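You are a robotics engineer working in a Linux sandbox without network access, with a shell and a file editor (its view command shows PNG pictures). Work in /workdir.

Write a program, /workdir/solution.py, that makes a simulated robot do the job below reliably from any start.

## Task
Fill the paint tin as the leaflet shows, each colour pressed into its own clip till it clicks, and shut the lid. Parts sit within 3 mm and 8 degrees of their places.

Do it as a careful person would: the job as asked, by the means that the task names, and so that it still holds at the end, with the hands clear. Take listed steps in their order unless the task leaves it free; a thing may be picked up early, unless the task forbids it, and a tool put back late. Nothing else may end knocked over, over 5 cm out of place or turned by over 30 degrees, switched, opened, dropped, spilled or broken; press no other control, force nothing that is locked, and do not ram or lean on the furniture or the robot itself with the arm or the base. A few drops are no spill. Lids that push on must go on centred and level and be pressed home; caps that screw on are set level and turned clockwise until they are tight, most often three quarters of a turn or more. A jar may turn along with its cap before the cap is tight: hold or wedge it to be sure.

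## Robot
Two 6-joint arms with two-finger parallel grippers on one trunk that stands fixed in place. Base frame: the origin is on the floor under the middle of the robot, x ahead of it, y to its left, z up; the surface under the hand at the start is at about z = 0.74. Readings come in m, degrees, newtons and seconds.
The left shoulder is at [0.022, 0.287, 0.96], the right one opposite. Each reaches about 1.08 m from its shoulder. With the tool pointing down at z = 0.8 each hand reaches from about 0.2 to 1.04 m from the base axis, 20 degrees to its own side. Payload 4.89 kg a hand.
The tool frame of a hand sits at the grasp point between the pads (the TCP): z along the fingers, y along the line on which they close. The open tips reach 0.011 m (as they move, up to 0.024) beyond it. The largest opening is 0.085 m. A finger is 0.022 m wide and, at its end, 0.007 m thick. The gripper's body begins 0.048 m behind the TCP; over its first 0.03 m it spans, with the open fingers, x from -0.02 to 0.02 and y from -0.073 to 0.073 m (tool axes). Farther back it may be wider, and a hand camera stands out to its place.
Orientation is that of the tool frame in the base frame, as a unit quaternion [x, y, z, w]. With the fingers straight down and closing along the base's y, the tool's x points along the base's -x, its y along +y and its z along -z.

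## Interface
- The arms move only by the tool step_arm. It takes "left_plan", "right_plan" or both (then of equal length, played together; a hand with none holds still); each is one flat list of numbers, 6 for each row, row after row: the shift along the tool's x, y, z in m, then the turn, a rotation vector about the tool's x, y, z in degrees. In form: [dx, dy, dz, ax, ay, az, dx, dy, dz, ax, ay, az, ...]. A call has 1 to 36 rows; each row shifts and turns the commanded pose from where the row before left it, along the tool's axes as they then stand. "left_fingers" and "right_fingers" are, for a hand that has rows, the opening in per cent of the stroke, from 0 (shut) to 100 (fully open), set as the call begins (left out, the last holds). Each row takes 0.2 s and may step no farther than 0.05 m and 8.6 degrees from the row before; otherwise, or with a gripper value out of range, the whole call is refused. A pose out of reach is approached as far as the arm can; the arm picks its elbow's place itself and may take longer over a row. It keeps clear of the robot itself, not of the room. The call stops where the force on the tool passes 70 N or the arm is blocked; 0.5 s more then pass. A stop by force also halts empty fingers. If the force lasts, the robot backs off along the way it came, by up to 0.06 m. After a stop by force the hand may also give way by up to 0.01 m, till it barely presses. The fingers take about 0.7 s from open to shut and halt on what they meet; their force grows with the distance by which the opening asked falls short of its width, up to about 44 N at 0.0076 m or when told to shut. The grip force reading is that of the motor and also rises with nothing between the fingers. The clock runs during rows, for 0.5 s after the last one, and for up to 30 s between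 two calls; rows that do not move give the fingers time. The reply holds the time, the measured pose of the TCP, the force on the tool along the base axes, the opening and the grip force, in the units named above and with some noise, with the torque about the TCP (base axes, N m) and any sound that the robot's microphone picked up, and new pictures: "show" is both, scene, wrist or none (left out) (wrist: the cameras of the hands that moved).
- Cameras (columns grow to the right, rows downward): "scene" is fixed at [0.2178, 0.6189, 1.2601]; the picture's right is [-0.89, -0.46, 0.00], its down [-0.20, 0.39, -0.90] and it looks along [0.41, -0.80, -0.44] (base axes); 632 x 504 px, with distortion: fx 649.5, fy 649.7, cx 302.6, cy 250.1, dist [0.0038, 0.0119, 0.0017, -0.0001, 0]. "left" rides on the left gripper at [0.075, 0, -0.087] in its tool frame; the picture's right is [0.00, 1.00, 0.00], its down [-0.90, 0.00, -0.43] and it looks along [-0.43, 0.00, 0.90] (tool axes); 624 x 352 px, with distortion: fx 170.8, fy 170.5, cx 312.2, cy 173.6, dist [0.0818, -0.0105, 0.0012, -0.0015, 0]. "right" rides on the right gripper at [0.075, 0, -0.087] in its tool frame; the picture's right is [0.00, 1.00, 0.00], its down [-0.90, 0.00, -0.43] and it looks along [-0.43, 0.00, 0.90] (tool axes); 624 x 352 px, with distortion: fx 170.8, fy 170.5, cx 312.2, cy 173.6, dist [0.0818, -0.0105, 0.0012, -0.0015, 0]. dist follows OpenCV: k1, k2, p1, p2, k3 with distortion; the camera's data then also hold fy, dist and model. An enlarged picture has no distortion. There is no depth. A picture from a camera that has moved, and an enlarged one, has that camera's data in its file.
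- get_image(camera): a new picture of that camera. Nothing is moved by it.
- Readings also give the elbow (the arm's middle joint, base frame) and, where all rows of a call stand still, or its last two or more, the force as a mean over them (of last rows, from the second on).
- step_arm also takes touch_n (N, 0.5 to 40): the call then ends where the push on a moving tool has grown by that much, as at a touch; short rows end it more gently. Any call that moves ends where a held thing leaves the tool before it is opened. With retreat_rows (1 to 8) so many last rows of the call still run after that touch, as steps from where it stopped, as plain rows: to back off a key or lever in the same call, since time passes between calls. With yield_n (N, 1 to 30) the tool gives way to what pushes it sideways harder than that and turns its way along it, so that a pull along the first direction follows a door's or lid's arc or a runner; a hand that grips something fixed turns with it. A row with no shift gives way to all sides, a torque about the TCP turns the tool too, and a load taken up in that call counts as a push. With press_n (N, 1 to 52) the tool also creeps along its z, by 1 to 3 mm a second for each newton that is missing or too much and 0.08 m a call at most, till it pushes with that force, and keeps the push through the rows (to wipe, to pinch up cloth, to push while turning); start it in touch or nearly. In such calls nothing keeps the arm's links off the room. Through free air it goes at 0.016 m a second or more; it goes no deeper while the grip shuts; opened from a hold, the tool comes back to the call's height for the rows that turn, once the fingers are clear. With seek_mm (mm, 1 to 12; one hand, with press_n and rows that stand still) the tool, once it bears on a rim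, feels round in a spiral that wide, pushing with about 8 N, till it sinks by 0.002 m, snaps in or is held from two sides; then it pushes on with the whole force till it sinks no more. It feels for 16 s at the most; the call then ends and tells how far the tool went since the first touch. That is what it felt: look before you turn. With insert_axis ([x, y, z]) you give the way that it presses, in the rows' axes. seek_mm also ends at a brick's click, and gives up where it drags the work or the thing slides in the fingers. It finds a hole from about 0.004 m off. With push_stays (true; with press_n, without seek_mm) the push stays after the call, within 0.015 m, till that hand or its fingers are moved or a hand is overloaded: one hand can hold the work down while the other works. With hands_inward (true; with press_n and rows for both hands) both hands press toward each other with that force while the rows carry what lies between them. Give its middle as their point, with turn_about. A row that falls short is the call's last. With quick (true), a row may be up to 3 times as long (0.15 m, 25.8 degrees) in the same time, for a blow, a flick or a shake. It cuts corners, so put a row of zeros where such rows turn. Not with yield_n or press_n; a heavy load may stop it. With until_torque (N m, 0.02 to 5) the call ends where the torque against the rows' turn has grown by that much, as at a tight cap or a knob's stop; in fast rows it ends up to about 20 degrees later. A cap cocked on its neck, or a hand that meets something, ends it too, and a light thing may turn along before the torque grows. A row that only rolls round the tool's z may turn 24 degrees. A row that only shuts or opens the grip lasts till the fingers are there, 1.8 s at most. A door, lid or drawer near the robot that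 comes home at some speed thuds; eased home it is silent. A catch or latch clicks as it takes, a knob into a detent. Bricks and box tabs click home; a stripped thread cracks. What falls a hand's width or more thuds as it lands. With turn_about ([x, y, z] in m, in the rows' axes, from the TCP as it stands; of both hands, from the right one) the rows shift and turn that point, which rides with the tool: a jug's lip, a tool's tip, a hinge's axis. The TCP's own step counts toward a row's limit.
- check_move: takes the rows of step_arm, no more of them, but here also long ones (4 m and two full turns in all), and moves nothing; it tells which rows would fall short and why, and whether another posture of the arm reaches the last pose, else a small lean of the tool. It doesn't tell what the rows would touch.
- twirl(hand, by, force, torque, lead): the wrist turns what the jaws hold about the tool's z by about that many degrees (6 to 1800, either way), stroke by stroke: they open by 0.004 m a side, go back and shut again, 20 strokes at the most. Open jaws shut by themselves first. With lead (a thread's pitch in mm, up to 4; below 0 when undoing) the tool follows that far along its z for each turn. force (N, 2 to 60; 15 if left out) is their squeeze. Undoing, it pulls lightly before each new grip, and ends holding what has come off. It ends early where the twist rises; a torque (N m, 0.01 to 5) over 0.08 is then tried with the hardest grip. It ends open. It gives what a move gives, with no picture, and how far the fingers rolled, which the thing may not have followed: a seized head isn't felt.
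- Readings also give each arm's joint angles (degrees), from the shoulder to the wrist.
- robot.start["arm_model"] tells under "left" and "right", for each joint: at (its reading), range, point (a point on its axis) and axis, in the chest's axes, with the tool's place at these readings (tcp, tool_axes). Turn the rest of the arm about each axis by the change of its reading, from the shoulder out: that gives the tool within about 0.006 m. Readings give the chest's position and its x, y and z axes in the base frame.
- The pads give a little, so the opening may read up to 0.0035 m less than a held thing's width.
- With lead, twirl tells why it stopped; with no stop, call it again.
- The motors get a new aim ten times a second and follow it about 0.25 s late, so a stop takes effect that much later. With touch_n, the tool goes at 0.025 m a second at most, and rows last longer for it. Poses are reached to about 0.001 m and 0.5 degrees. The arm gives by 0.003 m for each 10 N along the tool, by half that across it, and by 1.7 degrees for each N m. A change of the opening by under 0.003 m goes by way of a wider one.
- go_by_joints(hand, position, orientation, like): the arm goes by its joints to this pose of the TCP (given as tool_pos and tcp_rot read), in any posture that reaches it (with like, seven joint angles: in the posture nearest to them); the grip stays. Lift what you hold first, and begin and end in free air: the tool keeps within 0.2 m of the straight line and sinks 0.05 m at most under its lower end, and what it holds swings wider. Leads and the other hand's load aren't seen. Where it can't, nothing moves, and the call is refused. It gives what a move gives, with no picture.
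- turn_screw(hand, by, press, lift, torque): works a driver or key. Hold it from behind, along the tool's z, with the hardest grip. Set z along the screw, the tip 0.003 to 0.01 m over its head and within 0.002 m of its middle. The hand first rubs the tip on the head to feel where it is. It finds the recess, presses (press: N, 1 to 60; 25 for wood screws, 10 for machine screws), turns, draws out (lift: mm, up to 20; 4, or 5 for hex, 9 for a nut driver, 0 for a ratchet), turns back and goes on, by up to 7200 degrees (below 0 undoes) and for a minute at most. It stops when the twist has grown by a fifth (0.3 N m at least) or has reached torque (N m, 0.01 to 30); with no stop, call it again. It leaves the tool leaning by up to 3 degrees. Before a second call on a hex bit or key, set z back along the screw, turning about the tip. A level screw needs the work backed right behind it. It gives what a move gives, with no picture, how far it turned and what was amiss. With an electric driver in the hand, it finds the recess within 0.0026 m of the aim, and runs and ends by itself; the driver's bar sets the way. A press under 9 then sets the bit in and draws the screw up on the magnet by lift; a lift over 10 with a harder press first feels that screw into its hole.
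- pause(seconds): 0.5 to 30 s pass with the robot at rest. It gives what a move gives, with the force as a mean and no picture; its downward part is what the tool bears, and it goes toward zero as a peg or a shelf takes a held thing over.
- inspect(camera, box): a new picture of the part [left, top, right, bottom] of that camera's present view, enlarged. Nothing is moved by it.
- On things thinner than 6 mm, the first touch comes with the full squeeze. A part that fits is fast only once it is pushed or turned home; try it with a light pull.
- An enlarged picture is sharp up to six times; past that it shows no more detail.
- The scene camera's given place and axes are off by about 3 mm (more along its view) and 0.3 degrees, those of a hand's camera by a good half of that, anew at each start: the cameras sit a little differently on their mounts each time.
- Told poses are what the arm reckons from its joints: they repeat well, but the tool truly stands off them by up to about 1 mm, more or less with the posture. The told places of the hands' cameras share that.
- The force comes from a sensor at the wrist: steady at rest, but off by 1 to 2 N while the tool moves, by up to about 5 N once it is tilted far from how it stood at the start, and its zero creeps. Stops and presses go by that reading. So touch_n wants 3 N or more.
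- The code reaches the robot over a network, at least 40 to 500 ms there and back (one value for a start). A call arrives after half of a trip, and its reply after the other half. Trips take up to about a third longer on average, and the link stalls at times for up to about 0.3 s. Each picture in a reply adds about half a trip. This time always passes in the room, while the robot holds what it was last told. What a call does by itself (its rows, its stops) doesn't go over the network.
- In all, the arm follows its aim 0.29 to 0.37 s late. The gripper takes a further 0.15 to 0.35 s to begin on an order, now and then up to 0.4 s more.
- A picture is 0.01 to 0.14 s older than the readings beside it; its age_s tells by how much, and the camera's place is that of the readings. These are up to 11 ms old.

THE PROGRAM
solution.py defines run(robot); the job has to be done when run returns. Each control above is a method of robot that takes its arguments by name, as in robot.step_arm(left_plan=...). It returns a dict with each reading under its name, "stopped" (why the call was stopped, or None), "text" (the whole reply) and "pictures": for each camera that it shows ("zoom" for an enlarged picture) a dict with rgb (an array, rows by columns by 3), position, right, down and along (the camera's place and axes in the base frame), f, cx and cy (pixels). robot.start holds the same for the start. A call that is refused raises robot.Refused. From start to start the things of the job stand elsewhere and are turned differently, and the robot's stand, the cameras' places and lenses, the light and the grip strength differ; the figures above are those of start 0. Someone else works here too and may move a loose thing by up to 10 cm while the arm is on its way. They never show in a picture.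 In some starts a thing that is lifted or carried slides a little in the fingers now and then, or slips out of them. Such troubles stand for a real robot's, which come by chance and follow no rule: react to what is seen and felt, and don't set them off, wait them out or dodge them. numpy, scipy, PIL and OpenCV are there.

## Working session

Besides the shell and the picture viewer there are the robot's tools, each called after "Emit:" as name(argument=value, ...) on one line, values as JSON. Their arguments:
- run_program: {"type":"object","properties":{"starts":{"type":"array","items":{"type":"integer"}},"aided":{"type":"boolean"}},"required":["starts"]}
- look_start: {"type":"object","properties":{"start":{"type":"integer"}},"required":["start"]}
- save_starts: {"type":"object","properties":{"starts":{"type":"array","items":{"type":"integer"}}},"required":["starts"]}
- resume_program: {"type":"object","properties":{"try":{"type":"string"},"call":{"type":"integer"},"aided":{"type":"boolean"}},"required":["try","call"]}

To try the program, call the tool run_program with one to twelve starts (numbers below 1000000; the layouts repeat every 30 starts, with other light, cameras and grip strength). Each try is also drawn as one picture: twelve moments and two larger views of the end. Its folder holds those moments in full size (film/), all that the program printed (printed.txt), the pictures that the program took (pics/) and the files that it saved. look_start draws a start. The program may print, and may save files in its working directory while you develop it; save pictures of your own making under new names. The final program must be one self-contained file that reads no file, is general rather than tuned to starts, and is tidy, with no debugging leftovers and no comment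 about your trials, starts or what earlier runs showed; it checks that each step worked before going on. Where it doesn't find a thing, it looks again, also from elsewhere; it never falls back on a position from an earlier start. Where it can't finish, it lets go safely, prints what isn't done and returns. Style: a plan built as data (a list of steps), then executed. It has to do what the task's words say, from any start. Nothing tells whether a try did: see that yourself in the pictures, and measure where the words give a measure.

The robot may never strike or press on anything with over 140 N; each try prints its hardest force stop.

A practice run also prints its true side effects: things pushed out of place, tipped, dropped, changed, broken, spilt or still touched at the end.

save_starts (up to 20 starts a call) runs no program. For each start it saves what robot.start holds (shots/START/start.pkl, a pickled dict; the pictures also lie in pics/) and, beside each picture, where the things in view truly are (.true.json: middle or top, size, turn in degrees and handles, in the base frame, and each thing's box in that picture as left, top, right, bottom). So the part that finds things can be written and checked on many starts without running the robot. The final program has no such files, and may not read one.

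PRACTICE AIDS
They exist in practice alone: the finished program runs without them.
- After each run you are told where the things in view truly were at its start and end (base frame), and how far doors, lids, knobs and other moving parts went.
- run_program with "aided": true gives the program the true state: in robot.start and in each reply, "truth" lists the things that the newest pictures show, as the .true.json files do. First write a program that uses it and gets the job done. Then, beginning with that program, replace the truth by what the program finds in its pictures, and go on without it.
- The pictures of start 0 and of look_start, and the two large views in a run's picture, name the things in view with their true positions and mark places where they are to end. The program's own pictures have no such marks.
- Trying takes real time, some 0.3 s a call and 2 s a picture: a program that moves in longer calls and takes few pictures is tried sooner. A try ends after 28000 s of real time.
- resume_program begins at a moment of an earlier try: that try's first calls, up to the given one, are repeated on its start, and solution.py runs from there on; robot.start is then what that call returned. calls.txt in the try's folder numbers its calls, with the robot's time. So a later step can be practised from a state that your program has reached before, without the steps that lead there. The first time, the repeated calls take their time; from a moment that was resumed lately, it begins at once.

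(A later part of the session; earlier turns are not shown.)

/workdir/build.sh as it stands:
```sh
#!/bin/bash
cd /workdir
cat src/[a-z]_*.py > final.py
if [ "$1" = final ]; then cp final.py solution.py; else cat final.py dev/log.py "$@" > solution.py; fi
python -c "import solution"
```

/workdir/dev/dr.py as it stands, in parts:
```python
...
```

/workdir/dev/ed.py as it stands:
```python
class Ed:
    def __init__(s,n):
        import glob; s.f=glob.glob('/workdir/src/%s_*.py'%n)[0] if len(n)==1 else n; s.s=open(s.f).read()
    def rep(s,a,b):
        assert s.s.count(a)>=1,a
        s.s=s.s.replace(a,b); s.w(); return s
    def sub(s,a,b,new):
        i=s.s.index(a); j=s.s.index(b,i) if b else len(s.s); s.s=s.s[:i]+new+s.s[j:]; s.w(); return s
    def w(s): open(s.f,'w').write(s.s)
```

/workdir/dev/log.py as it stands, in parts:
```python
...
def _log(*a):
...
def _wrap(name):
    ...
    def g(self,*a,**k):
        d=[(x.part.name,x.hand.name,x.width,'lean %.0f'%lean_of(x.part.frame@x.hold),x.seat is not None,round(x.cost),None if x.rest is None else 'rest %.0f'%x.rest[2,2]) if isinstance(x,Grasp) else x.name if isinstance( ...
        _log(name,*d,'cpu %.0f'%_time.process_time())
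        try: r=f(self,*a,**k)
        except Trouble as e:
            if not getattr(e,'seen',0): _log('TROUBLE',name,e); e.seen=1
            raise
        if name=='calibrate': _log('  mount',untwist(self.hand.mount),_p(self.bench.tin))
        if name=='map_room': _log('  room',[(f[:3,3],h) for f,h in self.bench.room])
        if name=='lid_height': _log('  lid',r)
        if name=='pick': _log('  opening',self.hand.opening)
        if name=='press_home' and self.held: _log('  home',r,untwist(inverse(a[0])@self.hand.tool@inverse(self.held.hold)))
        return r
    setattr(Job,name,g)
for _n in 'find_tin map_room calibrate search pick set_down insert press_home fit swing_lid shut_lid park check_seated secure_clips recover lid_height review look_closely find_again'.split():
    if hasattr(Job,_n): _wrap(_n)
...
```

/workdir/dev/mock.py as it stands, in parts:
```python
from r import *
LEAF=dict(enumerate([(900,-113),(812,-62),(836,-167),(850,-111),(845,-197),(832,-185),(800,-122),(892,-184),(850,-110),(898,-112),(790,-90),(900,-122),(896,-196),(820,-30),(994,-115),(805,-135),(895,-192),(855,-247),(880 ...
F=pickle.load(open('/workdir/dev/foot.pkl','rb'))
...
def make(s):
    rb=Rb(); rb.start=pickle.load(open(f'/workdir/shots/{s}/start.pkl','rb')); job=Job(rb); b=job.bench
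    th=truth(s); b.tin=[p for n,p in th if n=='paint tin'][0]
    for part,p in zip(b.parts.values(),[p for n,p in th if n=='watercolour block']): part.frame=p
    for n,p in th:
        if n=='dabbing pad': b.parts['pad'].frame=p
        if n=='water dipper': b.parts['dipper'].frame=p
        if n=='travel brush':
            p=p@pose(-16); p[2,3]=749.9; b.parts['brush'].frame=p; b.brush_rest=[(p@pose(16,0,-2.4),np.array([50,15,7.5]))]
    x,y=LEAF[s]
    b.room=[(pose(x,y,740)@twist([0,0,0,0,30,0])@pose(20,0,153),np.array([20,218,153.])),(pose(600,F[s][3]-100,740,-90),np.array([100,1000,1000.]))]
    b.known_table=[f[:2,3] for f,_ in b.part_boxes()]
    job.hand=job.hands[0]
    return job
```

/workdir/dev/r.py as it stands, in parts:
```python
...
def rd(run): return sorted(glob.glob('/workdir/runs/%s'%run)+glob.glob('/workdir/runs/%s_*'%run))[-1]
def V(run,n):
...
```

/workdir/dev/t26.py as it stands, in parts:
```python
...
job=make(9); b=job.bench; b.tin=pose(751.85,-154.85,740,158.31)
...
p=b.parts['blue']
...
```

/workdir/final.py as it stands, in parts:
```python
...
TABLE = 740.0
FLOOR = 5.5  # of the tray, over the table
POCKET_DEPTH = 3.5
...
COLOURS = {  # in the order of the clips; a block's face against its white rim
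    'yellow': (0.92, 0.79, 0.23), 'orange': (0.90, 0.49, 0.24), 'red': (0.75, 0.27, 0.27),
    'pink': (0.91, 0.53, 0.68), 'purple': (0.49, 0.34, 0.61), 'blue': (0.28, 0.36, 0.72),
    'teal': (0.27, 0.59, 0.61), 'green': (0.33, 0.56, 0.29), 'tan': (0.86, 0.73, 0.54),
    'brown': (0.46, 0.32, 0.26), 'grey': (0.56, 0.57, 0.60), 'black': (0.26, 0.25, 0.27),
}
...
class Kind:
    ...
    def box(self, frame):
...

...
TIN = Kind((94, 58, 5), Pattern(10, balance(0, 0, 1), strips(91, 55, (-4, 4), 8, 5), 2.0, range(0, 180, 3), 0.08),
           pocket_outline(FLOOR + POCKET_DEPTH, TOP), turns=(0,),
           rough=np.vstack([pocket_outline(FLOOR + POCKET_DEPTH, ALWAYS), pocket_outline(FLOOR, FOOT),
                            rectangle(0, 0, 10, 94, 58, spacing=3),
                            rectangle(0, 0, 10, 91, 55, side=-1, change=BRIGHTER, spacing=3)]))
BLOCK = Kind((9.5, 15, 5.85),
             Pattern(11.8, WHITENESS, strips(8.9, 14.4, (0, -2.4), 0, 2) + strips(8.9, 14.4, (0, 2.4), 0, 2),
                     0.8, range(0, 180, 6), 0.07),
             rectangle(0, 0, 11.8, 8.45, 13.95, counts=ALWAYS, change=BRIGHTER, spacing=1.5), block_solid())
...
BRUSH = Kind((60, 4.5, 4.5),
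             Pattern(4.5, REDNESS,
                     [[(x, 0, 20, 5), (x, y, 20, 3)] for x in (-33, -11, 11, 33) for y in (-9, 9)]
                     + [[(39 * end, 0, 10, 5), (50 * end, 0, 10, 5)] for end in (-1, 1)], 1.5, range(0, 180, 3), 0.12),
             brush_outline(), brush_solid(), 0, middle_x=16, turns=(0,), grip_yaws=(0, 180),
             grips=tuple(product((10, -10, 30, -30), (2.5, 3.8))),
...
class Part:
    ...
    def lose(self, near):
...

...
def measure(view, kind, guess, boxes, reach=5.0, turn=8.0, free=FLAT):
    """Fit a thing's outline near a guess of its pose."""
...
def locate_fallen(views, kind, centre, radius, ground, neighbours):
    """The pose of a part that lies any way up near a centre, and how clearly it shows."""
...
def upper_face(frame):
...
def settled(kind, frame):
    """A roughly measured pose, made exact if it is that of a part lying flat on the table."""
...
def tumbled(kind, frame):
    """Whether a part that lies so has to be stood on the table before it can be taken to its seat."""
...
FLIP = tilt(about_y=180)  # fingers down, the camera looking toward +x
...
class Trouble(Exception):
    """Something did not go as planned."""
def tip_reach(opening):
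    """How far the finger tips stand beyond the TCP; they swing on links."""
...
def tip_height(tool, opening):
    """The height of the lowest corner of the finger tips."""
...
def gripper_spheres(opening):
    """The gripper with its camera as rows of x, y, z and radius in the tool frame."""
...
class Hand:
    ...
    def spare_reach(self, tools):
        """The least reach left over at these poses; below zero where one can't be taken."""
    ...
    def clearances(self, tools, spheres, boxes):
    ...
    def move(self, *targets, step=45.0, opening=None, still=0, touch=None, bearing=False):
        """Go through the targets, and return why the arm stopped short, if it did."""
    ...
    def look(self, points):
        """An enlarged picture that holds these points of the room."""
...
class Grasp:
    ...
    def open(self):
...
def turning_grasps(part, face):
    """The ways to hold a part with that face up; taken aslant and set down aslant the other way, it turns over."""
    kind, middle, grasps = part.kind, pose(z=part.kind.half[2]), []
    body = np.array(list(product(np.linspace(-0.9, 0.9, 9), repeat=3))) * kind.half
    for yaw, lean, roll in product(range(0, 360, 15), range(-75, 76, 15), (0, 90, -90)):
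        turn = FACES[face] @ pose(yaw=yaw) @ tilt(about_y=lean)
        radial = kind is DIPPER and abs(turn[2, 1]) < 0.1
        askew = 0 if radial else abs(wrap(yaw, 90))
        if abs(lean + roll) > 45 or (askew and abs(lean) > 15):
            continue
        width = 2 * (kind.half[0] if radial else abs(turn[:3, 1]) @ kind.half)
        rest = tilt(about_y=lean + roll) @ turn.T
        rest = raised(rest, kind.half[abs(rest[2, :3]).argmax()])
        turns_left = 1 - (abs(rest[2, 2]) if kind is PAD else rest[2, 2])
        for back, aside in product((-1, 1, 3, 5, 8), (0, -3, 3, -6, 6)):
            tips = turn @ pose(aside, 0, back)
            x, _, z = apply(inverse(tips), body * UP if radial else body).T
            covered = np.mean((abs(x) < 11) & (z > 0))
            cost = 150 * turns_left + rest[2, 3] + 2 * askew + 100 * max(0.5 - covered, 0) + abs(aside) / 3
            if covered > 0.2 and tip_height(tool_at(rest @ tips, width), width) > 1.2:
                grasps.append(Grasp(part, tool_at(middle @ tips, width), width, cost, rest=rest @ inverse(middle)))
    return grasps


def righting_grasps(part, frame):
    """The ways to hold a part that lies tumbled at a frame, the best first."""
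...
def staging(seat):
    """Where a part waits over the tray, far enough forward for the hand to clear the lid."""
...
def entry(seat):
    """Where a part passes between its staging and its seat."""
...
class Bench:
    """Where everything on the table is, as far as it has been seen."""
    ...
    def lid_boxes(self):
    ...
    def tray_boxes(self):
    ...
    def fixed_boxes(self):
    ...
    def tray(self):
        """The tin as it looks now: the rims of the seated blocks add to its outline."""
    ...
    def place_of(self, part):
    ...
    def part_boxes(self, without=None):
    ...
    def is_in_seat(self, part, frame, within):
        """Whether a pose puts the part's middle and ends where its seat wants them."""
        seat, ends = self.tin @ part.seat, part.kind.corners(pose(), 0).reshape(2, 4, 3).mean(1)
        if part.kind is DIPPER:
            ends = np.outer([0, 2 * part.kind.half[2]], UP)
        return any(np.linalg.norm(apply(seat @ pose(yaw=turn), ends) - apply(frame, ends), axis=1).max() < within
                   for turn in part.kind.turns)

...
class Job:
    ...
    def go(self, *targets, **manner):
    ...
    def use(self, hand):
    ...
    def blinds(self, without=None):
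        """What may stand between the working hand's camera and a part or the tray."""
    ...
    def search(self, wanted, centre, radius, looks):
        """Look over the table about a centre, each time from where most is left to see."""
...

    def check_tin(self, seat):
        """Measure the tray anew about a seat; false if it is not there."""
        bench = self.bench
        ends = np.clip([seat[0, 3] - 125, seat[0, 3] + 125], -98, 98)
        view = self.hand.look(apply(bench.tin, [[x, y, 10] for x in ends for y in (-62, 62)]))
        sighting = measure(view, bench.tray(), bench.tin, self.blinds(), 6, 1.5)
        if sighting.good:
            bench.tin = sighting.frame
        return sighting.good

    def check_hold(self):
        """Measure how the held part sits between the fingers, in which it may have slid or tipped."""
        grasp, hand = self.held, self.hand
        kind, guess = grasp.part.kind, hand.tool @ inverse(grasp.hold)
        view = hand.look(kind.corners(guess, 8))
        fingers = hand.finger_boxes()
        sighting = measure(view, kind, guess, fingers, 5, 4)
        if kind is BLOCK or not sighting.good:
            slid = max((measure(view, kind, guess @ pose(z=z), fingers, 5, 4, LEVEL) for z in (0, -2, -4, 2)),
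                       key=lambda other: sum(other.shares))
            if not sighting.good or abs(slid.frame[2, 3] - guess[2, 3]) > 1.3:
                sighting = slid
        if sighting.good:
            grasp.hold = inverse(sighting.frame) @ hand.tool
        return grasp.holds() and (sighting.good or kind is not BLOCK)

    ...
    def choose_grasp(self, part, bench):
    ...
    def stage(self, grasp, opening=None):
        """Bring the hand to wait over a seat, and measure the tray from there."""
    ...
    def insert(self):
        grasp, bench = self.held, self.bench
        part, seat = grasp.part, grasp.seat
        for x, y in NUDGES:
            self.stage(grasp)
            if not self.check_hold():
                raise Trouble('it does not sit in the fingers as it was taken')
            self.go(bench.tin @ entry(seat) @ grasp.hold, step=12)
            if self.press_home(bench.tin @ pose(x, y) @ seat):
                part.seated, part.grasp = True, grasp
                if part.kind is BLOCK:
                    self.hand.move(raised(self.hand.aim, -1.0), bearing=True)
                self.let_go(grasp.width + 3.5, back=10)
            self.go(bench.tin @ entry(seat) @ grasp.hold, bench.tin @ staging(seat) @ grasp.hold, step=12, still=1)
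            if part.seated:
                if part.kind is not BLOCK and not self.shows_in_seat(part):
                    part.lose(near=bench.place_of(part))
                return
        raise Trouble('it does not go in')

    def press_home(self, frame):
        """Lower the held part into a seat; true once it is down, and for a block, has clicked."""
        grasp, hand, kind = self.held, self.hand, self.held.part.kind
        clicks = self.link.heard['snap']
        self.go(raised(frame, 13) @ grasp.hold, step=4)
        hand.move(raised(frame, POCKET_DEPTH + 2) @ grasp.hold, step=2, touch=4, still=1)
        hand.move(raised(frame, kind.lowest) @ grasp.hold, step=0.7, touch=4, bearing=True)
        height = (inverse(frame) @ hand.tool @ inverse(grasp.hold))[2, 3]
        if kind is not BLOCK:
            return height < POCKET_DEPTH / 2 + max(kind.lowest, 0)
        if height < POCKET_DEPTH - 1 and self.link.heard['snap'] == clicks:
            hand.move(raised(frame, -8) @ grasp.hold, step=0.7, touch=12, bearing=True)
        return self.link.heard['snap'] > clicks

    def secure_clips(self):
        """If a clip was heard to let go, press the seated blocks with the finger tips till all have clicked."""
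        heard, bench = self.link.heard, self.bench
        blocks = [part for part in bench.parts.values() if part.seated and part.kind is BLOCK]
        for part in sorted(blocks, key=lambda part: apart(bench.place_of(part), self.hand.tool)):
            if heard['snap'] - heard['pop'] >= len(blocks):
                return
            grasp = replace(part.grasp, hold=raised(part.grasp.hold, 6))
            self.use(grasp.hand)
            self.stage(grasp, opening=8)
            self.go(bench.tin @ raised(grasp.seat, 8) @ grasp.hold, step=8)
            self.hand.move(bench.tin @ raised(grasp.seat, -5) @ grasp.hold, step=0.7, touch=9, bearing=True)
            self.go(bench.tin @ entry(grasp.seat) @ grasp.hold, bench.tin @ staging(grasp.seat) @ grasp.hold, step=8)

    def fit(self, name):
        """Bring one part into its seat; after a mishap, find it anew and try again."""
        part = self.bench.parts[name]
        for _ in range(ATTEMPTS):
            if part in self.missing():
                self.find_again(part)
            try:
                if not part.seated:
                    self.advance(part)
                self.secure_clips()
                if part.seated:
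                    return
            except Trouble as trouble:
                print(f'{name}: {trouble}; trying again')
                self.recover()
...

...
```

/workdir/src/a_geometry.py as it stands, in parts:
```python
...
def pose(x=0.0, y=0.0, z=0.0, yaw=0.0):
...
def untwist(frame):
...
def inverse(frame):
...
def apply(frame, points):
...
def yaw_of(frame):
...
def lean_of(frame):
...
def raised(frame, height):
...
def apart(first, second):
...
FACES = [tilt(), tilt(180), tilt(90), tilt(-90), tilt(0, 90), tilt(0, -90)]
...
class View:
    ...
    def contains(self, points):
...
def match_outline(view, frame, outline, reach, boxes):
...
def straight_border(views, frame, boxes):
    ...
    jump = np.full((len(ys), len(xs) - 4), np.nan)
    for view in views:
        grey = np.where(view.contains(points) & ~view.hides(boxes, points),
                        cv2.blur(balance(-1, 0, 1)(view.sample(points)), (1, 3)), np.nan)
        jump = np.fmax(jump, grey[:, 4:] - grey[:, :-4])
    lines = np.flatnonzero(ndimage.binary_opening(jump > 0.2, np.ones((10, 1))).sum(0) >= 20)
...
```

```bash
cd /workdir/dev && cat > /tmp/e.py <<'E'
from ed import Ed
c=Ed('c')
c.rep("LEAFLET_LEAN =",'''LID_PIECES = [((0, 0, 11.5), (94, 58, 1.5)), ((0, -60, 4), (18, 3, 2)),  # middles and half sizes: panel, lip, rims
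              *(((x, 0, 6.5), (1.5, 58, 6.5)) for x in (-92.5, 92.5)),
              *(((0, y, 6.5), (94, 1.5, 6.5)) for y in (-56.5, 56.5))]
LEAFLET_LEAN =''')
c.sub("def settled(kind, frame):","def tumbled(",'''def settled(kind, frame):
    """A roughly measured pose, levelled if it is nearly level, and put on the table if it is nearly there."""
    to_face = pose(z=kind.half[2]) @ FACES[upper_face(frame)]
    lying, on_table = frame @ to_face, TABLE + abs(to_face[:3, 2]) @ kind.half
    if lean_of(lying) > 220 / max(kind.half):
        return frame
    x, y, z = lying[:3, 3]
    return pose(x, y, on_table if abs(z - on_table) < 2.5 else z, yaw_of(lying)) @ inverse(to_face)


''')
c.rep("grasp: object = None  # by which it was seated","grasp: object = None  # by which it was last taken to its seat")
e=Ed('e')
e.rep('''        return [(lid @ pose(z=6.5), np.array([94, 58, 6.5])), (lid @ pose(0, -60, 4), np.array([18, 3, 2]))]''','''        return [(lid @ pose(*middle), np.array(half)) for middle, half in LID_PIECES]''')
e.rep("GRIP_MARGINS = (10.0, 6.0)","GRIP_MARGINS = (10.0, 6.0, 4.0)")
e.rep('''            room = grasp.hand.clearances(tools, gripper_spheres(grasp.open), boxes).min()
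''','''            room = grasp.hand.clearances(tools[:1], gripper_spheres(grasp.width), boxes)[0]
            if room > -1:
                room = min(room, *grasp.hand.clearances(tools, gripper_spheres(grasp.open), boxes))
''')
e.rep('''            if (abs(tool[1, 1]) > 0.95 and lean_of(tool) < grasp.part.kind.seat_lean + 1 and grasp.hand.spare_reach(tools) > 0
                    and''','''            if (abs(tool[1, 1]) > 0.95 and lean_of(tool) < grasp.part.kind.seat_lean + 1
                    and grasp.hand.spare_reach(tools) > 0
                    and''')
f=Ed('f')
f.rep("for frame, half in (bench.lid_boxes()[0], TIN.box(bench.tin))]","for frame, half in bench.fixed_boxes()]")
f.sub("        if len(views) < 3:\n","    def search(",'''        if len(views) < 3:
            return
        sighting = max((measure(view, bench.tray(), bench.tin, bench.lid_boxes() + bench.part_boxes(), 12)
                        for view in views), key=lambda sighting: sighting.support * sighting.good)
        if sighting.good and sighting.support > 120:
            bench.tin = sighting.frame
        frame, score = locate_fallen(views, part.kind, centre, 72, bench.fixed_boxes() + bench.brush_rest,
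                                     bench.part_boxes())
        if score > part.kind.solid.least:
            part.frame = settled(part.kind, frame)
            part.seated = part.grasp is not None and bench.is_in_seat(part, frame)

''')
E
grep -n "is_in_seat" ../src/*.py; python - <<'E'
from r import *
tin=pose(751.85,-154.85,740,158.31)
b=Bench([]); b.tin=tin
for c in list(COLOURS)[:5]: b.parts[c].seated=True
print(len(b.tray().outline))
import time
for n in (164,180,195,212,228,243):
    ns,k,a,f,s=pickle.load(open(rd('022_start69')+'/f%04d.pkl'%n,'rb'))
    vs=[V('022_start69',i) for i in ns]
    t=time.process_time()
    ss=[measure(v,b.tray(),b.tin,b.lid_boxes()+b.part_boxes(),12) for v in vs]; b.tin=ss[0].frame
    print(n,[match_outline(v,x.frame,b.tray().outline,0.6,b.lid_boxes()+b.part_boxes()).sought for v,x in zip(vs,ss)],'%.1f'%(time.process_time()-t))
    f,s=locate_fallen(vs,BLOCK,a[0],72,b.fixed_boxes(),b.part_boxes())
    g=inverse(b.tin)@f; print('   ',s,untwist(inverse(pose(38,33,5.5))@g@pose(yaw=180*(abs(yaw_of(g))>90))))
    print('   ',[ (untwist(inverse(x.frame@pose(38,33,5.5))@measure(v,BLOCK,x.frame@pose(38,33,5.5),b.lid_boxes(),4).frame)[:2]) for v,x in zip(vs,ss)])
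E
```

```text
../src/e_bench.py:144:    def is_in_seat(self, part, frame, within):
../src/f_job.py:140:            part.seated = part.kind is not BLOCK and bench.is_in_seat(part, frame, 2.6)
../src/f_job.py:229:        return sighting.fair and self.bench.is_in_seat(part, sighting.frame, 2.6)
525
164 [300, 268, 293, 264] 5.7
    0.95017195 [-0.99 -3.51  2.48 -7.71  3.56 -0.09]
    [array([ 1.03, -2.69]), array([-0.88, -2.57]), array([ 0.66, -1.28]), array([-1.19, -2.84])]
180 [302, 269, 286, 269] 3.7
    0.9899112 [-0.41  0.52  2.7  -1.49  1.48 -0.61]
    [array([0.71, 0.27]), array([-0.42, -0.12]), array([0.65, 0.71]), array([-0.57,  0.26])]
195 [321, 267, 310, 277] 4.6
    0.9797832 [-0.32  0.6   2.91 -0.54 -1.63 -0.34]
    [array([0.85, 0.26]), array([-0.47, -0.17]), array([0.55, 0.66]), array([-0.64,  0.23])]
212 [321, 267, 308, 277] 3.7
    0.9827454 [ 0.2  -0.14  2.71 -2.89 -4.32  1.36]
    [array([0.75, 0.26]), array([-0.49, -0.16]), array([0.52, 0.64]), array([-0.62,  0.24])]
228 [326, 268, 291, 282] 4.9
    0.9738853 [-0.63  0.07  0.64 -2.37 -1.19  0.95]
    [array([-0.02,  0.05]), array([0.13, 0.1 ]), array([-0.06, -0.03]), array([0.18, 0.05])]
243 [295, 268, 311, 282] 4.4
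    0.97442365 [-0.92 -0.08  0.93 -2.89 -0.65  0.51]
    [array([-0.02,  0.1 ]), array([0.13, 0.12]), array([-0.05, -0.03]), array([0.18, 0.08])]
```

```bash
cd /workdir/dev && cat >> /tmp/e.py <<'E'
f.sub("        sighting = max((measure(view, bench.tray()","        frame, score = locate_fallen",'''        for view in views:
            if view.contains(apply(bench.tin, TIN.outline[:, :3])).mean() > 0.6 and self.fit_tray(view, 12, 6):
                break
''')
f.rep("part.seated = part.grasp is not None and bench.is_in_seat(part, frame)","part.seated = bool(part.grasp) and bench.off_seat(part, frame) < (3.8 if part.kind is BLOCK else 2.6)")
f.rep("self.bench.is_in_seat(part, sighting.frame, 2.6)","self.bench.off_seat(part, sighting.frame) < 2.6")
e.sub("    def is_in_seat(","        seat, ends =",'''    def off_seat(self, part, frame):
        """How far a pose puts the part's ends from where its seat wants them."""
''')
e.rep("return any(np.linalg.norm(apply(seat @ pose(yaw=turn), ends) - apply(frame, ends), axis=1).max() < within","return min(np.linalg.norm(apply(seat @ pose(yaw=turn), ends) - apply(frame, ends), axis=1).max()")
f.sub("    def check_tin(self, seat):","    def check_hold(",'''    def check_tin(self, seat):
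        """Measure the tray anew about a seat; false if it is not there."""
        ends = np.clip([seat[0, 3] - 125, seat[0, 3] + 125], -98, 98)
        view = self.hand.look(apply(self.bench.tin, [[x, y, 10] for x in ends for y in (-62, 62)]))
        return self.fit_tray(view, 6, 1.5)

    def fit_tray(self, view, reach, turn):
        sighting = measure(view, self.bench.tray(), self.bench.tin, self.blinds(), reach, turn)
        if sighting.good:
            self.bench.tin = sighting.frame
        return sighting.good

''')
f.rep("        if kind is BLOCK or not sighting.good:\n","        if kind is BLOCK or not (sighting.good or kind is BRUSH):\n")
f.rep('''        part, seat = grasp.part, grasp.seat
''','''        part, seat = grasp.part, grasp.seat
        part.grasp = grasp
''')
f.rep("part.seated, part.grasp = True, grasp","part.seated = True")
f.sub("    def secure_clips(self):","    def fit(self, name):",'''    def secure_clips(self, near):
        """While fewer clips have clicked and held than blocks lie in them, press these, the nearest first."""
        heard = self.link.heard
        blocks = [part for part in self.bench.parts.values() if part.seated and part.kind is BLOCK]
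        for part in sorted(blocks, key=lambda part: apart(part.seat, near.seat)):
            if heard['snap'] - heard['pop'] >= sum(block.seated for block in blocks):
                return
            if not self.press_block(part):
                part.lose(near=self.bench.place_of(part))
                part.grasp = None
        heard['snap'] = max(heard['snap'], heard['pop'] + sum(block.seated for block in blocks))

    def press_block(self, part):
        """Press on a block in its pocket with the finger tips; true if it is down then."""
        grasp, bench = replace(part.grasp, hold=raised(part.grasp.hold, 6)), self.bench
        self.use(grasp.hand)
        self.stage(grasp, opening=8)
        self.go(bench.tin @ raised(grasp.seat, 8) @ grasp.hold, step=8)
        self.hand.move(bench.tin @ raised(grasp.seat, -5) @ grasp.hold, step=0.7, touch=9, bearing=True)
        height = tip_height(self.hand.tool, 8) - TABLE - FLOOR - 2 * BLOCK.half[2]
        self.go(bench.tin @ entry(grasp.seat) @ grasp.hold, bench.tin @ staging(grasp.seat) @ grasp.hold, step=8)
        return height < POCKET_DEPTH / 2

''')
f.rep("self.secure_clips()","self.secure_clips(part)")
l=Ed('/workdir/dev/log.py')
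l.rep("check_seated secure_clips","press_block").rep("if name=='lid_height'","if name=='press_block': _log('  pressed',r)\n        if name=='lid_height'")
E
PYTHONPATH=. python /tmp/e.py && ../build.sh && python t26.py | sed 's/np.float64//g'; grep -h -A6 "secure_clips" ../runs/02[0-2]*/log.txt | grep -B1 "stopped.*, 0.00[78]" | grep stopped | sed -E 's/.*\[([^]]*)\] \[([^]]*)\] \[([^]]*)\] /\1 | \2 | \3 /' | head -20; cat e8.py
```

```text
140.12464170858564 35.48076211353316 10.0 [ 40.8   28.78  16.62 150.96  10.6 ] 5.152026814
45.48076211353316 [(164.0), (224.9), (5.9), (35.4), (112.1), (5.6), (8.3), (2.6), (3.5), (94.1), (65.3), (8.0), (8.9), (82.9), (60.7), (39.0), (18.6), (6.5)]
35.48076211353316 [(167.2), (224.9), (9.6), (35.4), (112.1), (5.3), (9.8), (5.7), (2.6), (96.2), (67.4), (6.9), (6.1), (84.5), (62.2), (40.0), (18.3), (2.9)]
None


# ---- development only: deliberate drops to exercise the recovery
_travel=Job.travel; _dropped=set(); _rng=[None]
def _tr(self,goal,opening=None):
    g=self.held; h=self.hand; b=self.bench
    if g and g.rest is None and g.part.name not in _dropped:
        _dropped.add(g.part.name)
        if _rng[0] is None: _rng[0]=np.random.default_rng(int(abs(b.tin[0,3]*100)))
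        rng=_rng[0]
        if rng.random()<(0.4 if g.part.kind is BLOCK else 0.7):
            for _ in range(200):
                t=pose(*rng.uniform(-70,70,2))@goal@pose(yaw=rng.uniform(-40,40))@tilt(0,rng.uniform(-35,35))
                if h.spare_reach([t])>5 and h.clearances([t],gripper_spheres(45),b.boxes())[0]>8: break
            _travel(self,t); h.move(opening=g.width+12,still=3); _log('DROP',g.part.name)
            raise Trouble('test drop')
    return _travel(self,goal,opening)
Job.travel=_tr
_lc=Job.look_closely
def _lc2(self,part,centre):
    _lc(self,part,centre)
    T=self.link.call('get_image',camera=self.hand.name).get('truth') or []
    c=[t for t in T if t['name']==dict(pad='dabbing pad',dipper='water dipper',brush='travel brush').get(part.name,'watercolour block')]
    if c and part.frame is not None:
        m=part.kind.box(part.frame)[0][:3,3]; t=min(c,key=lambda t:np.linalg.norm(np.array(t['centre'])*1000-m))
        _log('   TRUTH err',m-1000*np.array(t['centre']),'tilt',t.get('tilt'),'in tin',apply(inverse(self.bench.tin),m).round(),'seated',part.seated)
Job.look_closely=_lc2
```

```bash
cd /workdir/dev && cat >> t26.py <<'E'
b.lid_angle=112
for name,fr in (('164',settled(BLOCK,f)),('in pocket',b.tin@pose(38,33,8.2)),('in pocket low',b.tin@pose(38,33,6.5))):
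    p.frame=fr; g=job.choose_grasp(p,b); print(name,g.cost,g.width,g.margin,P(inverse(b.tin)@fr@g.hold@pose(z=tip_reach(g.width))@FLIP))
    for g in righting_grasps(p,fr):
        tool=fr@g.hold; tp=P(inverse(b.tin)@tool@pose(z=tip_reach(g.width))@FLIP)
        if abs(g.width-30)<0.1 and tp[4]<3 and abs(tp[0]-38)<1 and abs(tp[3])>90:
            h=job.hands[0]
            print('  ',round(g.cost),tp,[np.array([h.clearances([tool],gripper_spheres(o),x)[0] for x in (b.lid_boxes(),b.tray_boxes(),b.part_boxes(p))]).round(1) for o in (40,36,34,30)])
E
python t26.py | sed 's/np.float64//g' | tail -n +5; grep -h -A8 "secure_clips" ../runs/02[0-2]*/log.txt | grep "stopped.* 0.00[0-9]*$" | sed -E 's/.*\[([^]]*)\] \[([^]]*)\] \[([^]]*)\] /\1 | \2 | \3 /' | head -20
```

```text
164 56.283545571871244 30.0 10.0 [  40.32   30.28   15.88 -178.9    15.  ]
   6 [  37.68   30.23   13.14 -178.9     0.  ] [array([3.2, 0.8, 2.7]), array([4.5, 0.3, 1.5]), array([5.1, 0. , 1.2]), array([5.9, 0.1, 1.3])]
   11 [  37.68   30.23   15.14 -178.9     0.  ] [array([2.9, 2.8, 2.7]), array([3.4, 2.3, 1.5]), array([3.9, 2. , 1.2]), array([5. , 1.8, 1.3])]
   34 [  37.68   30.23   17.14 -178.9     0.  ] [array([2.2, 4.8, 3.3]), array([2.6, 4.3, 1.9]), array([3. , 4. , 1.6]), array([4. , 3.7, 1.5])]
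in pocket 103.08677281370572 33.89533664561995 10.0 [ 35.95  33.55  17.72 165.    15.  ]
   6 [ 38.    33.    13.05 180.     0.  ] [array([0.8, 0.7, 5.7]), array([2.4, 0.3, 3.9]), array([3.2, 0.8, 3.2]), array([4.4, 2.5, 2.1])]
   11 [ 38.    33.    15.05 180.     0.  ] [array([0.6, 2.7, 5.7]), array([1.3, 2.2, 3.9]), array([1.8, 2.3, 3.2]), array([3. , 3.3, 2.1])]
   34 [ 38.    33.    17.05 180.     0.  ] [array([-0.3,  4.7,  6. ]), array([0.2, 4.2, 4.2]), array([0.7, 4.2, 3.4]), array([1.7, 4.7, 2.2])]
in pocket low 154.86124115713952 33.89533664561995 10.0 [ 35.95  33.55  16.02 165.    15.  ]
   6 [ 38.    33.    11.35 180.     0.  ] [array([ 0.1, -1. ,  5.7]), array([ 1.8, -0.5,  3.9]), array([2.4, 0.5, 3.2]), array([2.9, 1.4, 2.1])]
   11 [ 38.    33.    13.35 180.     0.  ] [array([0.9, 1. , 5.7]), array([2.4, 0.6, 3.9]), array([3. , 1. , 3.2]), array([4.2, 2.6, 2.1])]
   34 [ 38.    33.    15.35 180.     0.  ] [array([0.5, 3. , 5.7]), array([1.1, 2.5, 3.9]), array([1.7, 2.6, 3.2]), array([2.8, 3.5, 2.1])]
 | 499.8  -6.5 768.2 | 0.7, 0.8, 1.1 0.0087
'heard: snap' |  624.8 -279.3  781.5 | -0.1, 0.1, 1.3 0.008
'heard: snap' | 751.3 -84.2 781.1 | -2.4, -0.3, 3.5 0.0075
'heard: snap' |  770.3 -147.1  781.3 | -0.6, 1.6, -0.2 0.0075
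'heard: snap' | 730.4 -90.7 781.  | -3.9, -0.2, 7.0 0.0075
'heard: snap' |  747.1 -153.6  780.9 | -2.9, 0.5, 7.1 0.0075
```

```bash
cd /workdir/dev && cat > /tmp/e.py <<'E'
from ed import Ed
Ed('e').rep("+ 2 * askew +","+ 5 * askew +")
f=Ed('f')
f.rep("        return height < POCKET_DEPTH / 2\n\n","        return height < 1.2 or self.link.heard['snap'] > clicks\n\n")
f.rep("        self.use(grasp.hand)\n        self.stage(grasp, opening=8)","        clicks = self.link.heard['snap']\n        self.use(grasp.hand)\n        self.stage(grasp, opening=8)")
m=Ed('/workdir/dev/mock.py')
m.rep("(832,-185)","(833,-120)").rep("(820,-30)","(816,26)").rep("    b.room=[(pose(x,y,740)@","    b.room=[(pose(x,y,740,{13:-6.3,10:-4,4:-3.3,19:3.3}.get(s,0))@")
E
PYTHONPATH=. python /tmp/e.py && cat > e9.py <<'E'


# ---- development only: deliberate drops close over the seat, to exercise the recovery
_ph=Job.press_home; _dropped=set(); _rng=[None]
def _ph2(self,frame):
    g=self.held; h=self.hand; b=self.bench
    if _rng[0] is None: _rng[0]=np.random.default_rng(int(abs(b.tin[0,3]*100)))
    rng=_rng[0]
    if g.part.name not in _dropped:
        _dropped.add(g.part.name)
        if rng.random()<(0.4 if g.part.kind is BLOCK else 0.6):
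            u=rng.uniform(-0.7,1); e=b.tin@entry(g.seat); o=b.tin@staging(g.seat) if u>0 else raised(frame,5)
            t=pose(*(abs(u)*(o-e)[:3,3]))@e@pose(*rng.normal(size=2)*0.7)@g.hold
            self.go(t,step=8); h.move(opening=g.width+4.5,still=3); _log('DROP',g.part.name,round(u,2))
            raise Trouble('test drop')
    return _ph(self,frame)
Job.press_home=_ph2
E
sed -n '/^_lc=/,$p' e8.py >> e9.py; ../build.sh dev/e9.py; (time timeout 500 python t8.py) 2>&1 | tail -42 | cut -c1-150
```

```text
 0 pad     at [ 37. -75.  13.] tilt  90: [r10 w34 steep 45 cost 67 rest -1] ->122 [r10 w34 steep 0 cost 4 seat] 1s
 1 dipper  at [-55. -34.  16.] tilt   0: [r10 w28 steep 0 cost 26 rest 1] ->85 [r10 w28 steep 0 cost 4 seat] 24s
 2 red     at [ 215. -185.   10.] tilt  90: [l10 w30 steep 45 cost 48 rest 1] ->45 [r10 w30 steep 0 cost 2 seat] 0s
 3 purple  at [168. -41.   6.] tilt   0: [r10 w30 steep 0 cost 28 seat] 0s
 4 brush   at [ 44. -25.  15.] tilt   0: [r10 w9 steep 10 cost 102 seat] 2s
 5 teal    at [-150.  -57.    6.] tilt   0: [r10 w30 steep 0 cost 2 seat] 0s
 6 tan     at [-112. -180.    6.] tilt   0: [r10 w30 steep 0 cost 2 seat] 0s
 7 orange  at [13. 20. 18.] tilt  90: [r10 w30 steep 15 cost 190 rest 0] ->152 [l10 w30 steep 45 cost 48 rest 1] ->6 [r10 w30 steep 0 cost 2 seat] 6s
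 8 brush   at [-108.  -55.    4.] tilt   0: [r10 w9 steep 0 cost 110 regrip] ->83 [r10 w9 steep 0 cost 3 seat] 2s
 9 brown   at [ 66. -16.  15.] tilt   0: [r10 w30 steep 15 cost 47 rest 1] ->97 [r10 w30 steep 0 cost 3 seat] 4s
10 green   at [  24. -197.    6.] tilt   0: [r10 w30 steep 0 cost 3 seat] 0s
11 dipper  at [ 30. -65.  16.] tilt  68: [r10 w28 steep 23 cost 27 rest 1] ->83 [r10 w28 steep 0 cost 3 seat] 1s
12 teal    at [-168.  -41.    6.] tilt   0: [r10 w30 steep 0 cost 3 seat] 0s
13 blue    at [46. 38. 16.] tilt 180: [r10 w19 steep 45 cost 270 rest 0] ->151 [r10 w19 steep 45 cost 50 rest 1] ->6 [r10 w30 steep 0 cost 3 seat] 2s
14 red     at [  70. -324.   10.] tilt  90: [r10 w30 steep 45 cost 48 rest 1] ->54 [r10 w30 steep 0 cost 3 seat] 0s
15 yellow  at [-85.  30.  16.] tilt   0: [r6 w19 steep 0 cost 72 rest 1] ->77 [r10 w30 steep 0 cost 3 seat] 3s
16 pad     at [-44. -94.   7.] tilt   0: [r10 w34 steep 0 cost 20 seat] 0s
17 brown   at [ 68. -27.  14.] tilt   0: [r10 w19 steep 0 cost 42 rest 1] ->92 [r10 w30 steep 0 cost 0 seat] 4s
18 dipper  at [-73.  20.  26.] tilt   0: [r10 w28 steep 0 cost 15 rest 1] ->206 [r10 w28 steep 0 cost 6 seat] 4s
19 pink    at [317. -78.   6.] tilt   0: [r10 w30 steep 0 cost 0 seat] 0s
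20 red     at [39. 28. 21.] tilt  90: [r4 w19 steep 45 cost 163 rest 1] ->153 [r10 w30 steep 0 cost 0 seat] 0s
21 green   at [ 203. -114.    6.] tilt   0: [r10 w30 steep 0 cost 0 seat] 0s
22 brush   at [-54. -83.   4.] tilt   0: [r10 w9 steep 20 cost 87 seat] 0s
23 black   at [10. -1. 18.] tilt 161: [r10 w30 steep 29 cost 224 rest 0] ->143 [r10 w30 steep 45 cost 48 rest 1] ->6 [r10 w30 steep 0 cost 20 seat] 1s
24 blue    at [160. -13.   6.] tilt   0: [r10 w30 steep 0 cost 20 seat] 0s
25 grey    at [ 22. -48.  16.] tilt   0: [r10 w30 steep 0 cost 24 rest 1] ->70 [r10 w30 steep 0 cost 0 seat] 2s
26 dipper  at [ 28. -83.  10.] tilt 180: [r10 w28 steep 45 cost 266 rest 0] ->81 [r10 w28 steep 45 cost 38 rest 1] ->25 [r10 w28 steep 0 cost 4 seat] 
27 pad     at [ -56. -197.    7.] tilt   0: [r10 w34 steep 0 cost 4 seat] 0s
28 teal    at [ 74. -14.  15.] tilt   0: [r10 w30 steep 0 cost 26 rest 1] ->136 [r10 w30 steep 0 cost 2 seat] 2s
29 red     at [134. -38.   6.] tilt 180: [r10 w30 steep 45 cost 202 rest 0] ->85 [r10 w30 steep 45 cost 48 rest 1] ->28 [r10 w30 steep 0 cost 2 seat] 
30 tan     at [178.  35.   6.] tilt 180: [r10 w19 steep 45 cost 207 rest 0] ->44 [r10 w19 steep 45 cost 50 rest 1] ->26 [r10 w30 steep 0 cost 2 seat] 
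31 green   at [33. 30. 18.] tilt  90: [r10 w30 steep 0 cost 190 rest 0] ->113 [r10 w30 steep 45 cost 86 rest 1] ->19 [r10 w30 steep 0 cost 2 seat] 4s
32 blue    at [-66. -39.  15.] tilt   0: [r10 w30 steep 0 cost 28 rest 1] ->86 [r10 w30 steep 0 cost 4 seat] 1s
33 grey    at [-0. -3. 21.] tilt  90: [r10 w19 steep 0 cost 173 rest 0] ->144 [r10 w19 steep 45 cost 57 rest 1] ->19 [r10 w30 steep 0 cost 2 seat] 1s
34 purple  at [-59.  -5.  18.] tilt 164: [r6 w19 steep 31 cost 259 rest 0] ->109 [r10 w19 steep 45 cost 60 rest 1] ->6 [r10 w30 steep 0 cost 2 seat] 2
35 brush   at [  -8. -116.   15.] tilt   0: [r10 w9 steep 0 cost 2 seat] 0s

real	1m13.456s
user	1m13.491s
sys	0m0.127s
```

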